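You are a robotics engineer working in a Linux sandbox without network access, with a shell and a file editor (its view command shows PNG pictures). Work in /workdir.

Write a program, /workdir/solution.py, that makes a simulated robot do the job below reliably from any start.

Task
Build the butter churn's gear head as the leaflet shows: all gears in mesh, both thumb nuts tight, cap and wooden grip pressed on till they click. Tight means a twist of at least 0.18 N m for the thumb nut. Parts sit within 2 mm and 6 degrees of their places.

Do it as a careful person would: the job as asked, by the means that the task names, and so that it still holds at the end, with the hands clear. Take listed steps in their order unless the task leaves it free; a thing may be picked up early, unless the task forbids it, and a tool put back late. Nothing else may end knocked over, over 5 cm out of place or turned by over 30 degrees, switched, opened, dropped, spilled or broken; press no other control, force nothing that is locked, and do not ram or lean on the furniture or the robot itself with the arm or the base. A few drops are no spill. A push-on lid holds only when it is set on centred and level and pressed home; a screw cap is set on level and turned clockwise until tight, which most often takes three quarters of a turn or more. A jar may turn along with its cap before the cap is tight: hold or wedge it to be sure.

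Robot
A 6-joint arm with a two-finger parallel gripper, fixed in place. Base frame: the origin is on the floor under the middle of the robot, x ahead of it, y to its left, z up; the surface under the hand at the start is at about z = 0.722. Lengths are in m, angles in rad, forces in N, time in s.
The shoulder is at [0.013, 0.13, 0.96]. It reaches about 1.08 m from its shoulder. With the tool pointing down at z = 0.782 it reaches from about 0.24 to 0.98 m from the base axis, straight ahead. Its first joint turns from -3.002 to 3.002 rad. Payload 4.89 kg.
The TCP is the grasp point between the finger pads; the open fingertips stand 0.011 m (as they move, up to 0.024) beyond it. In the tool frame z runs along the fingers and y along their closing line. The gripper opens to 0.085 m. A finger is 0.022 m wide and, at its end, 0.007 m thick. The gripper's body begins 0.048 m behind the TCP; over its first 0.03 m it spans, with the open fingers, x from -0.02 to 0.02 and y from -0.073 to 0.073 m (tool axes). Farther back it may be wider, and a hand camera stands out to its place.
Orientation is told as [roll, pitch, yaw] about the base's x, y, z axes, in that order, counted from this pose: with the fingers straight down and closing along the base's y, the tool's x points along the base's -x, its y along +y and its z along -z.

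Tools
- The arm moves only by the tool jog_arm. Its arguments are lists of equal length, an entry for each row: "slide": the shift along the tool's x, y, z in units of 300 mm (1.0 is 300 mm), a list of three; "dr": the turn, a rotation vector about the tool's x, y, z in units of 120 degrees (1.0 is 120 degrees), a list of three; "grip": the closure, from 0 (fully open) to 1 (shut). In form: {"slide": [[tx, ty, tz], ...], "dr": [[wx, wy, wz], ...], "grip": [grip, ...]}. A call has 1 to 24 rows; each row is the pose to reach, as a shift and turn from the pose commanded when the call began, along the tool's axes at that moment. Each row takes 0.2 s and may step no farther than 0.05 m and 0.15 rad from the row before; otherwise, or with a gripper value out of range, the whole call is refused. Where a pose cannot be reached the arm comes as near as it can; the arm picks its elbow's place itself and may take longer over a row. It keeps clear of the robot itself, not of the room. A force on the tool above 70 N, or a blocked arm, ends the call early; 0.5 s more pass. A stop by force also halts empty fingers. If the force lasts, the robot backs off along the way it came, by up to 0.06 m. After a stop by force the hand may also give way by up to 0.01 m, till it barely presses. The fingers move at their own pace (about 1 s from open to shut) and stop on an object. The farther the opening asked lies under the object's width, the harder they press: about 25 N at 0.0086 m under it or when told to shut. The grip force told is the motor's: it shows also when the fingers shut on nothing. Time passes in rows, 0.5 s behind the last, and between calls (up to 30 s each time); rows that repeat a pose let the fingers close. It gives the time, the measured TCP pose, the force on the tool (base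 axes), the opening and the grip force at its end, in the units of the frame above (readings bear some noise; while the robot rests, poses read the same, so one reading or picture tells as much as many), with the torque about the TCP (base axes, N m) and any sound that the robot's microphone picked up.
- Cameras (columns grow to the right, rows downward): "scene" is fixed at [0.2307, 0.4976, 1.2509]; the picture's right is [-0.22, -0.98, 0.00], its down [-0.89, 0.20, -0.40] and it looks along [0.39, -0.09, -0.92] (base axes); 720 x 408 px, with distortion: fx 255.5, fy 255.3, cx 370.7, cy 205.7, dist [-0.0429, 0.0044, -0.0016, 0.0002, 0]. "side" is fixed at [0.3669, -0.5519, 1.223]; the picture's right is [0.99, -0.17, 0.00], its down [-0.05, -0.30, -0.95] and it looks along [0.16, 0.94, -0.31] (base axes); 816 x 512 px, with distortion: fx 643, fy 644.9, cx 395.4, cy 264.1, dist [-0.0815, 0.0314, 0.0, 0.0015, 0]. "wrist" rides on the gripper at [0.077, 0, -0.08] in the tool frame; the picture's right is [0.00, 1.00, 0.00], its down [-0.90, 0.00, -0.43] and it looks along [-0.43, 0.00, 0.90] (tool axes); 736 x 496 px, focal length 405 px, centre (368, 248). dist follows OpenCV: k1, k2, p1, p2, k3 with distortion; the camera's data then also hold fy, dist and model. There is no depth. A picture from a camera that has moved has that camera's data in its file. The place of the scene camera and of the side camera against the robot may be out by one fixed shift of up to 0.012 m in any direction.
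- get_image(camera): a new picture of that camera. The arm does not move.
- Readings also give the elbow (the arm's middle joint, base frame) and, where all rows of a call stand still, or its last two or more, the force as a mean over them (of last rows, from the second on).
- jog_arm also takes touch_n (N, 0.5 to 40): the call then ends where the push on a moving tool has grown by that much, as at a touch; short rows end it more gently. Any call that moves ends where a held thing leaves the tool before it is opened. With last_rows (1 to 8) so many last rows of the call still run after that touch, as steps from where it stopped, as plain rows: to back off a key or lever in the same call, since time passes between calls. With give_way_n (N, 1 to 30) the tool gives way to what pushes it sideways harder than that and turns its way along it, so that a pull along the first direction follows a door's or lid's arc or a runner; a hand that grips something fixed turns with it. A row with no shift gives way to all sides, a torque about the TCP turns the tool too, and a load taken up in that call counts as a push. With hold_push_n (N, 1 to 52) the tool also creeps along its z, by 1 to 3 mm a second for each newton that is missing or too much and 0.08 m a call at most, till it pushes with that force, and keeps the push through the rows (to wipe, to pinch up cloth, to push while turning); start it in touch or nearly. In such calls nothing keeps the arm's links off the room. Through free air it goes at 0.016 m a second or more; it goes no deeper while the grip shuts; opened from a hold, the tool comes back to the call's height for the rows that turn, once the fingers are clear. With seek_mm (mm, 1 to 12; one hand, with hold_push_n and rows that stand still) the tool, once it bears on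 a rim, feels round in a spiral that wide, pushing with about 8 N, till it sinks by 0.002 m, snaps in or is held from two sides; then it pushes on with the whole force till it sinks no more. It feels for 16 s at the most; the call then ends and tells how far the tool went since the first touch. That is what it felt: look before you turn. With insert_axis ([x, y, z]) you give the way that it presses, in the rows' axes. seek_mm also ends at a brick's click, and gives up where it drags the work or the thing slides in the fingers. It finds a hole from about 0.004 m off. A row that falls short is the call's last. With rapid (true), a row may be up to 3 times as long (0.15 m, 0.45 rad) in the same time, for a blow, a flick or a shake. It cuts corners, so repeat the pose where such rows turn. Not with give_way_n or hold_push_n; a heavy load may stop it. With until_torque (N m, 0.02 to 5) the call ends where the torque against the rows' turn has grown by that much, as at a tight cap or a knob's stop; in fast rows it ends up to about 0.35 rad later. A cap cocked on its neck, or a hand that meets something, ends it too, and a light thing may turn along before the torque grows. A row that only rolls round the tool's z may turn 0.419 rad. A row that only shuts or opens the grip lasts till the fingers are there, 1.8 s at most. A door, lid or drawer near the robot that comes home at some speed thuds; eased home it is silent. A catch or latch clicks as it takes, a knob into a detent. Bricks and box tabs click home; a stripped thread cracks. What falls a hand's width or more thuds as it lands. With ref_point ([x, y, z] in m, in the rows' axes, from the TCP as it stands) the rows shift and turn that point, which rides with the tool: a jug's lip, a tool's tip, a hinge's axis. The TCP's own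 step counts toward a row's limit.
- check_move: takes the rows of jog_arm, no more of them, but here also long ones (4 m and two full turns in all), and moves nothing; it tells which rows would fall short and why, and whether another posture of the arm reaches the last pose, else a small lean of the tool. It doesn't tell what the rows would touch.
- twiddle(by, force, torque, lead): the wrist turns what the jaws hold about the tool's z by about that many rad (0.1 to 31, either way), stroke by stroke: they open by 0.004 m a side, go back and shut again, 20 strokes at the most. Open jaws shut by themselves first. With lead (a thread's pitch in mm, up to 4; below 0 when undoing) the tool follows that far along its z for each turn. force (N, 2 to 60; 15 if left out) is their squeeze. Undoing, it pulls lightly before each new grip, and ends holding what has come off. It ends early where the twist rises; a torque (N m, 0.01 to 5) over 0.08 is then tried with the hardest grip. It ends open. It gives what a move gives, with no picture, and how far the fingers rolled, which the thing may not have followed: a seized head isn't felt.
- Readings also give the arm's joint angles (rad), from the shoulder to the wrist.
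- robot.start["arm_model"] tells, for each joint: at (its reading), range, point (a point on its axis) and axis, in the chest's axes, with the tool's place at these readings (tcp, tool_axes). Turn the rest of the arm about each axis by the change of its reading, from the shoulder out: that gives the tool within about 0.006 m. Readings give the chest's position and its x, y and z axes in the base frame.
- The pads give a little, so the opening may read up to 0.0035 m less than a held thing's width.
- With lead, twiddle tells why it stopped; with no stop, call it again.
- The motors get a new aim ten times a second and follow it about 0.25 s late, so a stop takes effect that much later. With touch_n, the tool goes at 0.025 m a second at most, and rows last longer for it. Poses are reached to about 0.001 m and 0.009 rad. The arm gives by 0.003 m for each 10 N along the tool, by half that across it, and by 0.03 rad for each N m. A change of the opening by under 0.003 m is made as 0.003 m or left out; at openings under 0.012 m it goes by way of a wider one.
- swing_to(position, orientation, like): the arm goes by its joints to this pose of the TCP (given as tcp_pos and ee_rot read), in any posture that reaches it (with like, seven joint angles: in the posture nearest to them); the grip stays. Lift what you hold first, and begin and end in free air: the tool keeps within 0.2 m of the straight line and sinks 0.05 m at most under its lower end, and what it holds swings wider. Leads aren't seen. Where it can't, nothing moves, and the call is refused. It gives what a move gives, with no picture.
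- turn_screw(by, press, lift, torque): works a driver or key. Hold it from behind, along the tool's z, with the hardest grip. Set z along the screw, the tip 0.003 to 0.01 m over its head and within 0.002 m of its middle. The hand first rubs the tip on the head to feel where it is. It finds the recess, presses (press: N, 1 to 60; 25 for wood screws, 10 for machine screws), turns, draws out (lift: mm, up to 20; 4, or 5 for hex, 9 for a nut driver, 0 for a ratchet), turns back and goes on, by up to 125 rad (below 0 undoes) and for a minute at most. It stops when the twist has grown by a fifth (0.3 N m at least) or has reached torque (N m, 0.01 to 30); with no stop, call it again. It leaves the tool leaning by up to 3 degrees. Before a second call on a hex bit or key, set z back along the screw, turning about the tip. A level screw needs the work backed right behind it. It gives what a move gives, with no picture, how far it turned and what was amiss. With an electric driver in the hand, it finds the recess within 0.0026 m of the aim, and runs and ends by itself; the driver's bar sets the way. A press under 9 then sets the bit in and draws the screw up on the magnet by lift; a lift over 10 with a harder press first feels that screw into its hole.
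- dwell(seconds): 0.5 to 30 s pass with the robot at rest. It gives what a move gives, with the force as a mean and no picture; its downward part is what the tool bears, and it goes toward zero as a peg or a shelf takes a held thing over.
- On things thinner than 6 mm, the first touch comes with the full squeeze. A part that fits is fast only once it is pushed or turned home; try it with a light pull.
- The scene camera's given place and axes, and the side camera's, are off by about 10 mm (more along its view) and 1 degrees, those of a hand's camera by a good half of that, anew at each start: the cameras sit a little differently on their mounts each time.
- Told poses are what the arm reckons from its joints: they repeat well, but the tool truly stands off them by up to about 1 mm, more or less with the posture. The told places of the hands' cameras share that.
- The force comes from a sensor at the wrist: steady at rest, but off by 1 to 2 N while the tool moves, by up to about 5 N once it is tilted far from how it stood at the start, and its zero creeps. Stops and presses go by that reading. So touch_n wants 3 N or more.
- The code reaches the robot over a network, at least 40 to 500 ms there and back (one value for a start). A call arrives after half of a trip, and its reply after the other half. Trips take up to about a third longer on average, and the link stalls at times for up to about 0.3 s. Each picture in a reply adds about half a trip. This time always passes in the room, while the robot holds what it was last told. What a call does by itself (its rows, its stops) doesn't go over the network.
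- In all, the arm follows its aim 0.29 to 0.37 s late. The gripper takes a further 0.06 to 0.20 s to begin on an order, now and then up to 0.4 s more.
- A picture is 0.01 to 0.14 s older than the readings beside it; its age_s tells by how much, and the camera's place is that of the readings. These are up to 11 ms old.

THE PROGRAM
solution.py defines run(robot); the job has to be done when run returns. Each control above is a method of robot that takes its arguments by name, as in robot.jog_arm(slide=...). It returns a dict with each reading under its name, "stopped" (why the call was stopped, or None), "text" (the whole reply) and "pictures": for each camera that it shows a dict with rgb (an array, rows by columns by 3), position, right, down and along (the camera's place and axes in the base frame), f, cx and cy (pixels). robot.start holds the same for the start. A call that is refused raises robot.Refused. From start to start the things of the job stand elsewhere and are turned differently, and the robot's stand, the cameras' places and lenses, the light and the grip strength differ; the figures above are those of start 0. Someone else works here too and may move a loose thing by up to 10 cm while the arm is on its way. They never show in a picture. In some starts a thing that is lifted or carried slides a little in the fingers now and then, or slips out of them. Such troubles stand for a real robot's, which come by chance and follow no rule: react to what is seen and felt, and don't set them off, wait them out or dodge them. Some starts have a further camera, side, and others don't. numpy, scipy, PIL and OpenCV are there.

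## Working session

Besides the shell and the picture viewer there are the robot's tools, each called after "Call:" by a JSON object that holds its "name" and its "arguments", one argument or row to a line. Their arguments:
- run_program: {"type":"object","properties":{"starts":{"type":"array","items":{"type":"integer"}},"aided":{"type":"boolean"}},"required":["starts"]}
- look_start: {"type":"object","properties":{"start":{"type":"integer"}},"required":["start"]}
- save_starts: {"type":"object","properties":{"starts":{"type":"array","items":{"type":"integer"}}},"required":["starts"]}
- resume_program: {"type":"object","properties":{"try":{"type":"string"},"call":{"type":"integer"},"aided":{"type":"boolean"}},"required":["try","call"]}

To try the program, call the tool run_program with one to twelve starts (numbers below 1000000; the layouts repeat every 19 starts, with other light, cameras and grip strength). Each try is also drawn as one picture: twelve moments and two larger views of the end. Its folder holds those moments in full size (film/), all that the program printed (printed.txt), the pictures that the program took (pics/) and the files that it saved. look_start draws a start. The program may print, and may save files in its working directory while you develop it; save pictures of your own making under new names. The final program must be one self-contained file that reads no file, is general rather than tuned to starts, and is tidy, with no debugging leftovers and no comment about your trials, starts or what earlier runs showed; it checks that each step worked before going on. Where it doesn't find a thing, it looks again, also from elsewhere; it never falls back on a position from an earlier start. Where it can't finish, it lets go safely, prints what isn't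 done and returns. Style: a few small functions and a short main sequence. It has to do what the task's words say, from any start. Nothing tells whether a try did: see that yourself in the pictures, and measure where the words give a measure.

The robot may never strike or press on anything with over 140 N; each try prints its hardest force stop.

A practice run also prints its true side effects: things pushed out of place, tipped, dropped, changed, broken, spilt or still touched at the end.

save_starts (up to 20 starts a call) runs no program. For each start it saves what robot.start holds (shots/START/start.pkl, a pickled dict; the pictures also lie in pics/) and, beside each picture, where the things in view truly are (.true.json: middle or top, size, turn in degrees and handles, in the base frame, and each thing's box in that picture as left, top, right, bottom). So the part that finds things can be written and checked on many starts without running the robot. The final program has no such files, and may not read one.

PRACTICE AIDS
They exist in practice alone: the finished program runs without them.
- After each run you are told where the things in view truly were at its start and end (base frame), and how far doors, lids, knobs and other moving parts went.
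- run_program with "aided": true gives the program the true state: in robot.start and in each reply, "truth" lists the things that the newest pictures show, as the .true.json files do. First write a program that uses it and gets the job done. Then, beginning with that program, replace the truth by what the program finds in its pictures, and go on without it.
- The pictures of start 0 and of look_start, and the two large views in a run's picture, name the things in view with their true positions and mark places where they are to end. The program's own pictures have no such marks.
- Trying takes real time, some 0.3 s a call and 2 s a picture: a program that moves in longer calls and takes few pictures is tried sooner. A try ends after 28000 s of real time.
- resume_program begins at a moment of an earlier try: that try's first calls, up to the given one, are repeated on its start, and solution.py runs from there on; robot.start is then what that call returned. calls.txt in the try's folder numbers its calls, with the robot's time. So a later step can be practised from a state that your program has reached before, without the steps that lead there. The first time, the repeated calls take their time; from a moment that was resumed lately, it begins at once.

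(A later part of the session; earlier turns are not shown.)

Call:
{"name": "run_program", "arguments": {
  "starts": [38,20,21,22,23,24,25,26,27,28],
  "aided": true
}}

```text
start 38: the program ran to its end; ended at 75 s after 43 calls; force stops 0; side effects: none; picture: runs/016_start38/film.png
truly, at the start (base frame, m): gear case middle [0.602, 0.403, 0.778], turned -149.0 degrees; wide bush middle [0.523, 0.665, 0.737], turned -14.0 degrees; pinion middle [0.916, 0.188, 0.739], turned 101.0 degrees; collar middle [0.843, 0.175, 0.738], turned 72.0 degrees; pinion middle [0.511, 0.518, 0.739], turned 61.0 degrees; collar middle [0.846, 0.301, 0.738], turned -123.0 degrees; double gear middle [0.657, 0.653, 0.746], turned -110.0 degrees; drive gear middle [0.286, 0.735, 0.76], turned 111.0 degrees; pillar middle [0.765, 0.341, 0.747], turned 164.0 degrees; pillar middle [0.781, 0.594, 0.747], turned -135.0 degrees; bridge middle [0.865, 0.385, 0.746], turned -45.0 degrees; crank middle [0.358, 0.84, 0.749], turned 95.0 degrees; thumb nut middle [0.706, 0.32, 0.738], turned 148.0 degrees; thumb nut middle [0.743, 0.545, 0.738], turned -119.0 degrees; axle cap middle [0.451, 0.503, 0.735], turned -63.0 degrees; wooden grip middle [0.556, 0.78, 0.744], turned 85.0 degrees
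truly, at the end (base frame, m): gear case middle [0.602, 0.403, 0.778], turned -149.0 degrees; wide bush middle [0.523, 0.665, 0.737], turned -14.0 degrees; pinion middle [0.916, 0.188, 0.739], turned 101.0 degrees; collar middle [0.843, 0.175, 0.738], turned 72.0 degrees; pinion middle [0.511, 0.518, 0.739], turned 61.0 degrees; collar middle [0.846, 0.301, 0.738], turned -123.0 degrees; double gear middle [0.657, 0.653, 0.746], turned -110.0 degrees; drive gear middle [0.286, 0.735, 0.76], turned 111.0 degrees; pillar middle [0.765, 0.341, 0.747], turned 164.0 degrees; pillar middle [0.781, 0.594, 0.747], turned -135.0 degrees; bridge middle [0.865, 0.385, 0.746], turned -45.0 degrees; crank middle [0.358, 0.84, 0.749], turned 95.0 degrees; thumb nut middle [0.706, 0.32, 0.738], turned 148.0 degrees; thumb nut middle [0.743, 0.545, 0.738], turned -119.0 degrees; axle cap middle [0.451, 0.503, 0.735], turned -63.0 degrees; wooden grip middle [0.556, 0.78, 0.744], turned 85.0 degrees
board 0.68004316 [696. 630. 727.]
blue 0.87212396 [597.38 401.07 752.  ]
blue 0.612676 [603.38 401.07 752.  ]
cal 0.2850245923320378 [0.67] [0.89] [-1.15 -0.68  5.17 -0.62 -0.01  0.13] case [602.99 403.72 728.82] [-0.02 -0.02  1.  ]
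[0.61]
real 78.73312449455261 cpu 7.461782264

start 20: the program ran to its end; ended at 74 s after 43 calls; force stops 0; side effects: none; picture: runs/016_start20/film.png
truly, at the start (base frame, m): gear case middle [0.564, 0.353, 0.779], turned -144.0 degrees; wide bush middle [0.666, 0.263, 0.737], turned 137.0 degrees; pinion middle [0.931, 0.048, 0.739], turned 44.0 degrees; collar middle [0.735, 0.093, 0.738], turned -96.0 degrees; pinion middle [0.788, 0.054, 0.739], turned 15.0 degrees; collar middle [0.631, 0.176, 0.729], turned 171.0 degrees; double gear middle [0.356, 0.6, 0.746], turned 46.0 degrees; drive gear middle [0.511, 0.69, 0.76], turned -36.0 degrees; pillar middle [0.942, 0.3, 0.747], turned -45.0 degrees; pillar middle [0.65, 0.217, 0.747], turned -123.0 degrees; bridge middle [0.901, 0.208, 0.746], turned -45.0 degrees; crank middle [0.598, 0.557, 0.749], turned -127.0 degrees; thumb nut middle [0.589, 0.224, 0.732], turned 61.0 degrees; thumb nut middle [0.999, 0.098, 0.738], turned -40.0 degrees; axle cap middle [0.356, 0.702, 0.739], turned 177.0 degrees; wooden grip middle [0.49, 0.58, 0.744], turned -31.0 degrees
truly, at the end (base frame, m): gear case middle [0.564, 0.353, 0.779], turned -144.0 degrees; wide bush middle [0.666, 0.263, 0.737], turned 137.0 degrees; pinion middle [0.931, 0.048, 0.739], turned 44.0 degrees; collar middle [0.735, 0.093, 0.738], turned -96.0 degrees; pinion middle [0.788, 0.054, 0.739], turned 15.0 degrees; collar middle [0.631, 0.176, 0.729], turned 171.0 degrees; double gear middle [0.356, 0.6, 0.746], turned 46.0 degrees; drive gear middle [0.511, 0.69, 0.76], turned -36.0 degrees; pillar middle [0.942, 0.3, 0.747], turned -45.0 degrees; pillar middle [0.65, 0.217, 0.747], turned -123.0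 degrees; bridge middle [0.901, 0.208, 0.746], turned -45.0 degrees; crank middle [0.598, 0.557, 0.749], turned -127.0 degrees; thumb nut middle [0.589, 0.224, 0.732], turned 61.0 degrees; thumb nut middle [0.999, 0.098, 0.738], turned -40.0 degrees; axle cap middle [0.356, 0.702, 0.739], turned 177.0 degrees; wooden grip middle [0.49, 0.58, 0.744], turned -31.0 degrees
board 0.5471475 [720. 462. 727.]
blue 0.5604665 [551.61 350.82 752.  ]
blue 0.51004964 [563.61 352.82 752.  ]
cal 0.22272331334896323 [0.28] [0.85] [ 1.35  2.71 -5.29 -0.52  0.03 -0.29] case [560.48 354.72 729.27] [-0.01 -0.03  1.  ]
[0.61]
real 71.74894618988037 cpu 7.254566641

start 21: the program ran to its end; ended at 72 s after 43 calls; force stops 0; side effects: none; picture: runs/016_start21/film.png
truly, at the start (base frame, m): gear case middle [0.589, 0.422, 0.781], turned 142.0 degrees; wide bush middle [0.377, 0.639, 0.737], turned 165.0 degrees; pinion middle [0.567, 0.176, 0.735], turned 156.0 degrees; collar middle [0.77, 0.16, 0.738], turned -132.0 degrees; pinion middle [0.78, 0.02, 0.739], turned 98.0 degrees; collar middle [0.853, 0.091, 0.738], turned -93.0 degrees; double gear middle [0.34, 0.49, 0.746], turned -63.0 degrees; drive gear middle [0.37, 0.746, 0.76], turned -133.0 degrees; pillar middle [0.59, 0.287, 0.747], turned 168.0 degrees; pillar middle [0.685, 0.198, 0.747], turned -163.0 degrees; bridge middle [0.81, 0.235, 0.746], turned -45.0 degrees; crank middle [0.244, 0.586, 0.749], turned 42.0 degrees; thumb nut middle [0.827, 0.314, 0.738], turned 129.0 degrees; thumb nut middle [0.872, 0.284, 0.738], turned 39.0 degrees; axle cap middle [0.708, 0.444, 0.739], turned -81.0 degrees; wooden grip middle [0.359, 0.386, 0.741], turned -92.0 degrees
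truly, at the end (base frame, m): gear case middle [0.589, 0.422, 0.781], turned 142.0 degrees; wide bush middle [0.377, 0.639, 0.737], turned 165.0 degrees; pinion middle [0.567, 0.176, 0.735], turned 156.0 degrees; collar middle [0.77, 0.16, 0.738], turned -132.0 degrees; pinion middle [0.78, 0.02, 0.739], turned 98.0 degrees; collar middle [0.853, 0.091, 0.738], turned -93.0 degrees; double gear middle [0.34, 0.49, 0.746], turned -63.0 degrees; drive gear middle [0.37, 0.746, 0.76], turned -133.0 degrees; pillar middle [0.59, 0.287, 0.747], turned 168.0 degrees; pillar middle [0.685, 0.198, 0.747], turned -163.0 degrees; bridge middle [0.81, 0.235, 0.746], turned -45.0 degrees; crank middle [0.244, 0.586, 0.749], turned 42.0 degrees; thumb nut middle [0.827, 0.314, 0.738], turned 129.0 degrees; thumb nut middle [0.872, 0.284, 0.738], turned 39.0 degrees; axle cap middle [0.708, 0.444, 0.739], turned -81.0 degrees; wooden grip middle [0.359, 0.386, 0.741], turned -92.0 degrees
board 0.6013964 [642. 486. 727.]
blue 0.7950945 [583.93 428.23 752.  ]
blue 0.65934193 [585.93 422.23 752.  ]
cal 0.2988129196350001 [0.61] [0.91] [-1.71 -5.11  6.43 -0.32 -0.4  -0.43] case [588.33 422.16 730.89] [-0. -0.  1.]
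[0.67]
real 72.7888994216919 cpu 7.133013301

start 22: the program ran to its end; ended at 80 s after 45 calls; force stops 0; side effects: none; picture: runs/016_start22/film.png
truly, at the start (base frame, m): gear case middle [0.632, 0.42, 0.781], turned -45.0 degrees; wide bush middle [0.536, 0.395, 0.737], turned 53.0 degrees; pinion middle [0.647, 0.165, 0.736], turned 88.0 degrees; collar middle [0.58, 0.227, 0.729], turned 57.0 degrees; pinion middle [0.772, 0.047, 0.738], turned -149.0 degrees; collar middle [0.714, 0.095, 0.729], turned 51.0 degrees; double gear middle [0.292, 0.588, 0.746], turned 34.0 degrees; drive gear middle [0.445, 0.453, 0.76], turned 32.0 degrees; pillar middle [0.803, 0.218, 0.747], turned -71.0 degrees; pillar middle [0.802, 0.115, 0.747], turned -92.0 degrees; bridge middle [0.865, 0.243, 0.746], turned -45.0 degrees; crank middle [0.225, 0.632, 0.749], turned -134.0 degrees; thumb nut middle [0.902, 0.277, 0.738], turned -126.0 degrees; thumb nut middle [0.858, 0.333, 0.738], turned 1.0 degrees; axle cap middle [0.409, 0.674, 0.739], turned 180.0 degrees; wooden grip middle [0.333, 0.482, 0.74], turned -167.0 degrees
truly, at the end (base frame, m): gear case middle [0.632, 0.42, 0.781], turned -45.0 degrees; wide bush middle [0.536, 0.395, 0.737], turned 53.0 degrees; pinion middle [0.647, 0.165, 0.736], turned 88.0 degrees; collar middle [0.58, 0.227, 0.729], turned 57.0 degrees; pinion middle [0.772, 0.047, 0.738], turned -149.0 degrees; collar middle [0.714, 0.095, 0.729], turned 51.0 degrees; double gear middle [0.292, 0.588, 0.746], turned 34.0 degrees; drive gear middle [0.445, 0.453, 0.76], turned 32.0 degrees; pillar middle [0.803, 0.218, 0.747], turned -71.0 degrees; pillar middle [0.802, 0.115, 0.747], turned -92.0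 degrees; bridge middle [0.865, 0.243, 0.746], turned -45.0 degrees; crank middle [0.225, 0.632, 0.749], turned -134.0 degrees; thumb nut middle [0.902, 0.277, 0.738], turned -126.0 degrees; thumb nut middle [0.858, 0.333, 0.738], turned 1.0 degrees; axle cap middle [0.409, 0.674, 0.739], turned 180.0 degrees; wooden grip middle [0.333, 0.482, 0.74], turned -167.0 degrees
board 0.34057936 [702. 492. 727.]
board 0.6234583 [696. 498. 727.]
blue 0.81514674 [627.44 426.39 752.  ]
blue 0.7002606 [631.44 420.39 752.  ]
cal 0.3008811936294498 [0.61] [0.9] [ 0.61 -0.88  9.65  0.22 -0.77  0.61] case [631.62 420.18 731.  ] [-0. -0.  1.]
[0.65]
real 79.20009088516235 cpu 8.519935645

start 23: the program crashed; ended at 28 s after 14 calls; force stops 0; side effects: none; picture: runs/016_start23/film.png
truly, at the start (base frame, m): gear case middle [0.64, 0.48, 0.781], turned -52.0 degrees; wide bush middle [0.507, 0.662, 0.737], turned -124.0 degrees; pinion middle [0.711, 0.177, 0.739], turned 132.0 degrees; collar middle [0.947, 0.129, 0.738], turned 84.0 degrees; pinion middle [0.9, 0.35, 0.739], turned 22.0 degrees; collar middle [0.964, 0.323, 0.738], turned 47.0 degrees; double gear middle [0.341, 0.57, 0.746], turned -68.0 degrees; drive gear middle [0.307, 0.7, 0.76], turned 180.0 degrees; pillar middle [0.748, 0.317, 0.747], turned -61.0 degrees; pillar middle [0.989, 0.241, 0.747], turned -67.0 degrees; bridge middle [0.892, 0.269, 0.746], turned -46.0 degrees; crank middle [0.467, 0.78, 0.749], turned -166.0 degrees; thumb nut middle [0.564, 0.395, 0.738], turned 148.0 degrees; thumb nut middle [0.872, 0.126, 0.738], turned 82.0 degrees; axle cap middle [0.44, 0.575, 0.739], turned 109.0 degrees; wooden grip middle [0.614, 0.69, 0.744], turned 6.0 degrees
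truly, at the end (base frame, m): gear case middle [0.64, 0.48, 0.781], turned -52.0 degrees; wide bush middle [0.507, 0.662, 0.737], turned -124.0 degrees; pinion middle [0.711, 0.177, 0.739], turned 132.0 degrees; collar middle [0.947, 0.129, 0.738], turned 84.0 degrees; pinion middle [0.9, 0.35, 0.739], turned 22.0 degrees; collar middle [0.964, 0.323, 0.738], turned 47.0 degrees; double gear middle [0.341, 0.57, 0.746], turned -68.0 degrees; drive gear middle [0.307, 0.7, 0.76], turned 180.0 degrees; pillar middle [0.748, 0.317, 0.747], turned -61.0 degrees; pillar middle [0.989, 0.241, 0.747], turned -67.0 degrees; bridge middle [0.892, 0.269, 0.746], turned -46.0 degrees; crank middle [0.467, 0.78, 0.749], turned -166.0 degrees; thumb nut middle [0.564, 0.395, 0.738], turned 148.0 degrees; thumb nut middle [0.872, 0.126, 0.738], turned 82.0 degrees; axle cap middle [0.44, 0.575, 0.739], turned 109.0 degrees; wooden grip middle [0.614, 0.69, 0.744], turned 6.0 degrees
board 0.4336065 [732. 516. 727.]
board 0.4336065 [732. 516. 727.]
board 0.4336065 [732. 516. 727.]
blue 0.84030885 [639.95 475.01 752.  ]
real 29.532761335372925 cpu 5.217408009
Traceback (most recent call last):
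  File "solution.py", line 724, in run
    STATE['tag']='cal'; calibrate(bench)
                        ~~~~~~~~~^^^^^^^
  File "solution.py", line 666, in calibrate
    views = [bench.look_at(apply(case.pose, np.array([x, 0, 45])), distance, yaw, pitch)
             ~~~~~~~~~~~~~^^^^^^^^^^^^^^^^^^^^^^^^^^^^^^^^^^^^^^^^^^^^^^^^^^^^^^^^^^^^^^
  File "solution.py", line 615, in look_at
    self.travel(tool)
    ~~~~~~~~~~~^^^^^^
  File "solution.py", line 601, in travel
    raise Trouble(f"the arm stopped on its way ({self.arm.reply['stopped']})")
<run_path>.Trouble: the arm stopped on its way (None)

start 24: the program ran to its end; ended at 90 s after 45 calls; force stops 0; side effects: none; picture: runs/016_start24/film.png
truly, at the start (base frame, m): gear case middle [0.564, 0.398, 0.781], turned -134.0 degrees; wide bush middle [0.585, 0.579, 0.737], turned -96.0 degrees; pinion middle [0.554, 0.259, 0.739], turned -148.0 degrees; collar middle [0.786, 0.335, 0.738], turned -67.0 degrees; pinion middle [0.858, 0.061, 0.739], turned 40.0 degrees; collar middle [0.578, 0.152, 0.73], turned -46.0 degrees; double gear middle [0.367, 0.466, 0.746], turned 63.0 degrees; drive gear middle [0.185, 0.652, 0.76], turned 46.0 degrees; pillar middle [0.885, 0.25, 0.747], turned 133.0 degrees; pillar middle [0.733, 0.023, 0.747], turned -88.0 degrees; bridge middle [0.795, 0.243, 0.746], turned -45.0 degrees; crank middle [0.282, 0.746, 0.749], turned 136.0 degrees; thumb nut middle [0.643, 0.233, 0.738], turned -17.0 degrees; thumb nut middle [0.635, 0.105, 0.73], turned 30.0 degrees; axle cap middle [0.352, 0.562, 0.739], turned -60.0 degrees; wooden grip middle [0.214, 0.566, 0.744], turned -152.0 degrees
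truly, at the end (base frame, m): gear case middle [0.564, 0.398, 0.781], turned -134.0 degrees; wide bush middle [0.585, 0.579, 0.737], turned -96.0 degrees; pinion middle [0.554, 0.259, 0.739], turned -148.0 degrees; collar middle [0.786, 0.335, 0.738], turned -67.0 degrees; pinion middle [0.858, 0.061, 0.739], turned 40.0 degrees; collar middle [0.578, 0.152, 0.73], turned -46.0 degrees; double gear middle [0.367, 0.466, 0.746], turned 63.0 degrees; drive gear middle [0.185, 0.652, 0.76], turned 46.0 degrees; pillar middle [0.885, 0.25, 0.747], turned 133.0 degrees; pillar middle [0.733, 0.023, 0.747], turned -88.0 degrees; bridge middle [0.795, 0.243, 0.746], turned -45.0 degrees; crank middle [0.282, 0.746, 0.749], turned 136.0 degrees; thumb nut middle [0.643, 0.233, 0.738], turned -17.0 degrees; thumb nut middle [0.635, 0.105, 0.73], turned 30.0 degrees; axle cap middle [0.352, 0.562, 0.739], turned -60.0 degrees; wooden grip middle [0.214, 0.566, 0.744], turned -152.0 degrees
board 0.4732842 [636. 486. 727.]
board 0.4864901 [642. 486. 727.]
blue 0.86467654 [569.73 392.06 752.  ]
blue 0.77332234 [563.73 398.06 752.  ]
cal 0.4656010856192187 [0.55] [0.89] [ 4.48 -2.17 10.09  0.37  0.11  0.15] case [564.05 397.64 731.83] [ 0. -0.  1.]
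[0.68]
real 87.45005893707275 cpu 8.894678819

start 25: the program ran to its end; ended at 84 s after 43 calls; force stops 0; side effects: none; picture: runs/016_start25/film.png
truly, at the start (base frame, m): gear case middle [0.559, 0.432, 0.781], turned -153.0 degrees; wide bush middle [0.479, 0.269, 0.732], turned 143.0 degrees; pinion middle [0.696, 0.191, 0.739], turned -21.0 degrees; collar middle [0.738, 0.068, 0.738], turned 52.0 degrees; pinion middle [0.835, 0.108, 0.739], turned -32.0 degrees; collar middle [0.621, 0.118, 0.729], turned -114.0 degrees; double gear middle [0.439, 0.669, 0.746], turned -51.0 degrees; drive gear middle [0.205, 0.676, 0.76], turned 33.0 degrees; pillar middle [0.37, 0.485, 0.747], turned -149.0 degrees; pillar middle [0.812, 0.311, 0.747], turned 69.0 degrees; bridge middle [0.771, 0.275, 0.746], turned -45.0 degrees; crank middle [0.255, 0.761, 0.749], turned -25.0 degrees; thumb nut middle [0.761, 0.413, 0.738], turned -17.0 degrees; thumb nut middle [0.572, 0.194, 0.738], turned 122.0 degrees; axle cap middle [0.572, 0.613, 0.739], turned 125.0 degrees; wooden grip middle [0.351, 0.73, 0.744], turned -166.0 degrees
truly, at the end (base frame, m): gear case middle [0.559, 0.432, 0.781], turned -153.0 degrees; wide bush middle [0.479, 0.269, 0.732], turned 143.0 degrees; pinion middle [0.696, 0.191, 0.739], turned -21.0 degrees; collar middle [0.738, 0.068, 0.738], turned 52.0 degrees; pinion middle [0.835, 0.108, 0.739], turned -32.0 degrees; collar middle [0.621, 0.118, 0.729], turned -114.0 degrees; double gear middle [0.439, 0.669, 0.746], turned -51.0 degrees; drive gear middle [0.205, 0.676, 0.76], turned 33.0 degrees; pillar middle [0.37, 0.485, 0.747], turned -149.0 degrees; pillar middle [0.812, 0.311, 0.747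], turned 69.0 degrees; bridge middle [0.771, 0.275, 0.746], turned -45.0 degrees; crank middle [0.255, 0.761, 0.749], turned -25.0 degrees; thumb nut middle [0.761, 0.413, 0.738], turned -17.0 degrees; thumb nut middle [0.572, 0.194, 0.738], turned 122.0 degrees; axle cap middle [0.572, 0.613, 0.739], turned 125.0 degrees; wooden grip middle [0.351, 0.73, 0.744], turned -166.0 degrees
board 0.5508442 [606. 534. 727.]
blue 0.867409 [555.07 435.36 752.  ]
blue 0.73812807 [559.07 431.36 752.  ]
cal 0.3687920735648132 [0.6] [0.88] [-0.86 -1.31 -7.21 -0.02 -0.36 -0.2 ] case [559.72 431.94 731.48] [0. 0. 1.]
[0.72]
real 75.32986569404602 cpu 7.365358632

start 26: the program ran to its end; ended at 83 s after 43 calls; force stops 0; side effects: none; picture: runs/016_start26/film.png
truly, at the start (base frame, m): gear case middle [0.508, 0.414, 0.779], turned -158.0 degrees; wide bush middle [0.476, 0.673, 0.737], turned 56.0 degrees; pinion middle [0.95, 0.258, 0.739], turned -14.0 degrees; collar middle [0.879, 0.16, 0.738], turned -131.0 degrees; pinion middle [0.752, 0.489, 0.739], turned -154.0 degrees; collar middle [0.811, 0.21, 0.738], turned 149.0 degrees; double gear middle [0.366, 0.493, 0.746], turned 21.0 degrees; drive gear middle [0.432, 0.739, 0.76], turned -112.0 degrees; pillar middle [0.622, 0.349, 0.747], turned -35.0 degrees; pillar middle [0.646, 0.559, 0.747], turned 2.0 degrees; bridge middle [0.86, 0.262, 0.746], turned -44.0 degrees; crank middle [0.27, 0.717, 0.749], turned -125.0 degrees; thumb nut middle [0.854, 0.03, 0.738], turned -8.0 degrees; thumb nut middle [0.596, 0.291, 0.738], turned 94.0 degrees; axle cap middle [0.721, 0.43, 0.739], turned -69.0 degrees; wooden grip middle [0.224, 0.588, 0.741], turned -92.0 degrees
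truly, at the end (base frame, m): gear case middle [0.508, 0.414, 0.779], turned -158.0 degrees; wide bush middle [0.476, 0.673, 0.737], turned 56.0 degrees; pinion middle [0.95, 0.258, 0.739], turned -14.0 degrees; collar middle [0.879, 0.16, 0.738], turned -131.0 degrees; pinion middle [0.752, 0.489, 0.739], turned -154.0 degrees; collar middle [0.811, 0.21, 0.738], turned 149.0 degrees; double gear middle [0.366, 0.493, 0.746], turned 21.0 degrees; drive gear middle [0.432, 0.739, 0.76], turned -112.0 degrees; pillar middle [0.622, 0.349, 0.747], turned -35.0 degrees; pillar middle [0.646, 0.559, 0.747], turned 2.0 degrees; bridge middle [0.86, 0.262, 0.746], turned -44.0 degrees; crank middle [0.27, 0.717, 0.749], turned -125.0 degrees; thumb nut middle [0.854, 0.03, 0.738], turned -8.0 degrees; thumb nut middle [0.596, 0.291, 0.738], turned 94.0 degrees; axle cap middle [0.721, 0.43, 0.739], turned -69.0 degrees; wooden grip middle [0.224, 0.588, 0.741], turned -92.0 degrees
board 0.6412182 [690. 510. 727.]
blue 0.61921895 [501.81 413.9  752.  ]
blue 0.5981852 [507.81 413.9  752.  ]
cal 0.2959085943880224 [0.64] [0.89] [-0.76  1.14  4.95 -0.29 -0.42 -0.15] case [508.8  415.15 729.4 ] [-0.02 -0.02  1.  ]
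[0.6]
real 78.70710015296936 cpu 7.318823288

start 27: the program ran to its end; ended at 70 s after 43 calls; force stops 0; side effects: none; picture: runs/016_start27/film.png
truly, at the start (base frame, m): gear case middle [0.502, 0.467, 0.781], turned -122.0 degrees; wide bush middle [0.675, 0.356, 0.737], turned -36.0 degrees; pinion middle [0.831, 0.097, 0.739], turned -149.0 degrees; collar middle [0.642, 0.198, 0.738], turned 24.0 degrees; pinion middle [0.753, 0.474, 0.739], turned 63.0 degrees; collar middle [0.651, 0.381, 0.738], turned -156.0 degrees; double gear middle [0.346, 0.607, 0.746], turned -10.0 degrees; drive gear middle [0.444, 0.75, 0.76], turned 62.0 degrees; pillar middle [0.795, 0.426, 0.747], turned -118.0 degrees; pillar middle [0.675, 0.539, 0.747], turned -44.0 degrees; bridge middle [0.83, 0.279, 0.746], turned -45.0 degrees; crank middle [0.238, 0.737, 0.749], turned 36.0 degrees; thumb nut middle [0.605, 0.269, 0.738], turned -154.0 degrees; thumb nut middle [0.579, 0.231, 0.73], turned 127.0 degrees; axle cap middle [0.232, 0.576, 0.73], turned 131.0 degrees; wooden grip middle [0.655, 0.462, 0.744], turned 158.0 degrees
truly, at the end (base frame, m): gear case middle [0.502, 0.467, 0.781], turned -122.0 degrees; wide bush middle [0.675, 0.356, 0.737], turned -36.0 degrees; pinion middle [0.831, 0.097, 0.739], turned -149.0 degrees; collar middle [0.642, 0.198, 0.738], turned 24.0 degrees; pinion middle [0.753, 0.474, 0.739], turned 63.0 degrees; collar middle [0.651, 0.381, 0.738], turned -156.0 degrees; double gear middle [0.346, 0.607, 0.746], turned -10.0 degrees; drive gear middle [0.444, 0.75, 0.76], turned 62.0 degrees; pillar middle [0.795, 0.426, 0.747], turned -118.0 degrees; pillar middle [0.675, 0.539, 0.747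], turned -44.0 degrees; bridge middle [0.83, 0.279, 0.746], turned -45.0 degrees; crank middle [0.238, 0.737, 0.749], turned 36.0 degrees; thumb nut middle [0.605, 0.269, 0.738], turned -154.0 degrees; thumb nut middle [0.579, 0.231, 0.73], turned 127.0 degrees; axle cap middle [0.232, 0.576, 0.73], turned 131.0 degrees; wooden grip middle [0.655, 0.462, 0.744], turned 158.0 degrees
board 0.6822483 [666. 522. 727.]
blue 0.8767826 [502.7  464.62 752.  ]
blue 0.8183582 [502.7  466.62 752.  ]
cal 0.5115796131449386 [0.55] [0.89] [ 2.86 -1.68 -3.56 -0.18  0.06 -0.19] case [501.89 466.63 731.23] [ 0. -0.  1.]
[0.65]
real 70.09431743621826 cpu 7.074765644

start 28: the program crashed; ended at 24 s after 14 calls; force stops 0; side effects: none; picture: runs/016_start28/film.png
truly, at the start (base frame, m): gear case middle [0.605, 0.439, 0.781], turned -45.0 degrees; wide bush middle [0.579, 0.658, 0.737], turned -166.0 degrees; pinion middle [0.715, 0.48, 0.739], turned -102.0 degrees; collar middle [0.798, 0.439, 0.738], turned -118.0 degrees; pinion middle [0.866, 0.339, 0.739], turned -53.0 degrees; collar middle [0.89, 0.288, 0.738], turned 37.0 degrees; double gear middle [0.45, 0.352, 0.744], turned 3.0 degrees; drive gear middle [0.239, 0.559, 0.757], turned 163.0 degrees; pillar middle [0.777, 0.129, 0.747], turned 58.0 degrees; pillar middle [0.641, 0.548, 0.747], turned 141.0 degrees; bridge middle [0.838, 0.26, 0.746], turned -45.0 degrees; crank middle [0.364, 0.758, 0.749], turned -172.0 degrees; thumb nut middle [0.712, 0.132, 0.738], turned 68.0 degrees; thumb nut middle [0.595, 0.296, 0.738], turned 43.0 degrees; axle cap middle [0.551, 0.382, 0.739], turned -167.0 degrees; wooden grip middle [0.415, 0.421, 0.744], turned -131.0 degrees
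truly, at the end (base frame, m): gear case middle [0.605, 0.439, 0.781], turned -45.0 degrees; wide bush middle [0.579, 0.658, 0.737], turned -166.0 degrees; pinion middle [0.715, 0.48, 0.739], turned -102.0 degrees; collar middle [0.798, 0.439, 0.738], turned -118.0 degrees; pinion middle [0.866, 0.339, 0.739], turned -53.0 degrees; collar middle [0.89, 0.288, 0.738], turned 37.0 degrees; double gear middle [0.45, 0.352, 0.744], turned 3.0 degrees; drive gear middle [0.239, 0.559, 0.757], turned 163.0 degrees; pillar middle [0.777, 0.129, 0.747], turned 58.0 degrees; pillar middle [0.641, 0.548, 0.747], turned 141.0 degrees; bridge middle [0.838, 0.26, 0.746], turned -45.0 degrees; crank middle [0.364, 0.758, 0.749], turned -172.0 degrees; thumb nut middle [0.712, 0.132, 0.738], turned 68.0 degrees; thumb nut middle [0.595, 0.296, 0.738], turned 43.0 degrees; axle cap middle [0.551, 0.382, 0.739], turned -167.0 degrees; wooden grip middle [0.415, 0.421, 0.744], turned -131.0 degrees
board 0.4249958 [684. 510. 727.]
board 0.4249958 [684. 510. 727.]
board 0.4249958 [684. 510. 727.]
blue 0.84690756 [610.69 441.11 752.  ]
real 27.871387720108032 cpu 5.533861812
Traceback (most recent call last):
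  File "solution.py", line 724, in run
    STATE['tag']='cal'; calibrate(bench)
                        ~~~~~~~~~^^^^^^^
  File "solution.py", line 666, in calibrate
    views = [bench.look_at(apply(case.pose, np.array([x, 0, 45])), distance, yaw, pitch)
             ~~~~~~~~~~~~~^^^^^^^^^^^^^^^^^^^^^^^^^^^^^^^^^^^^^^^^^^^^^^^^^^^^^^^^^^^^^^
  File "solution.py", line 615, in look_at
    self.travel(tool)
    ~~~~~~~~~~~^^^^^^
  File "solution.py", line 601, in travel
    raise Trouble(f"the arm stopped on its way ({self.arm.reply['stopped']})")
<run_path>.Trouble: the arm stopped on its way (None)
```

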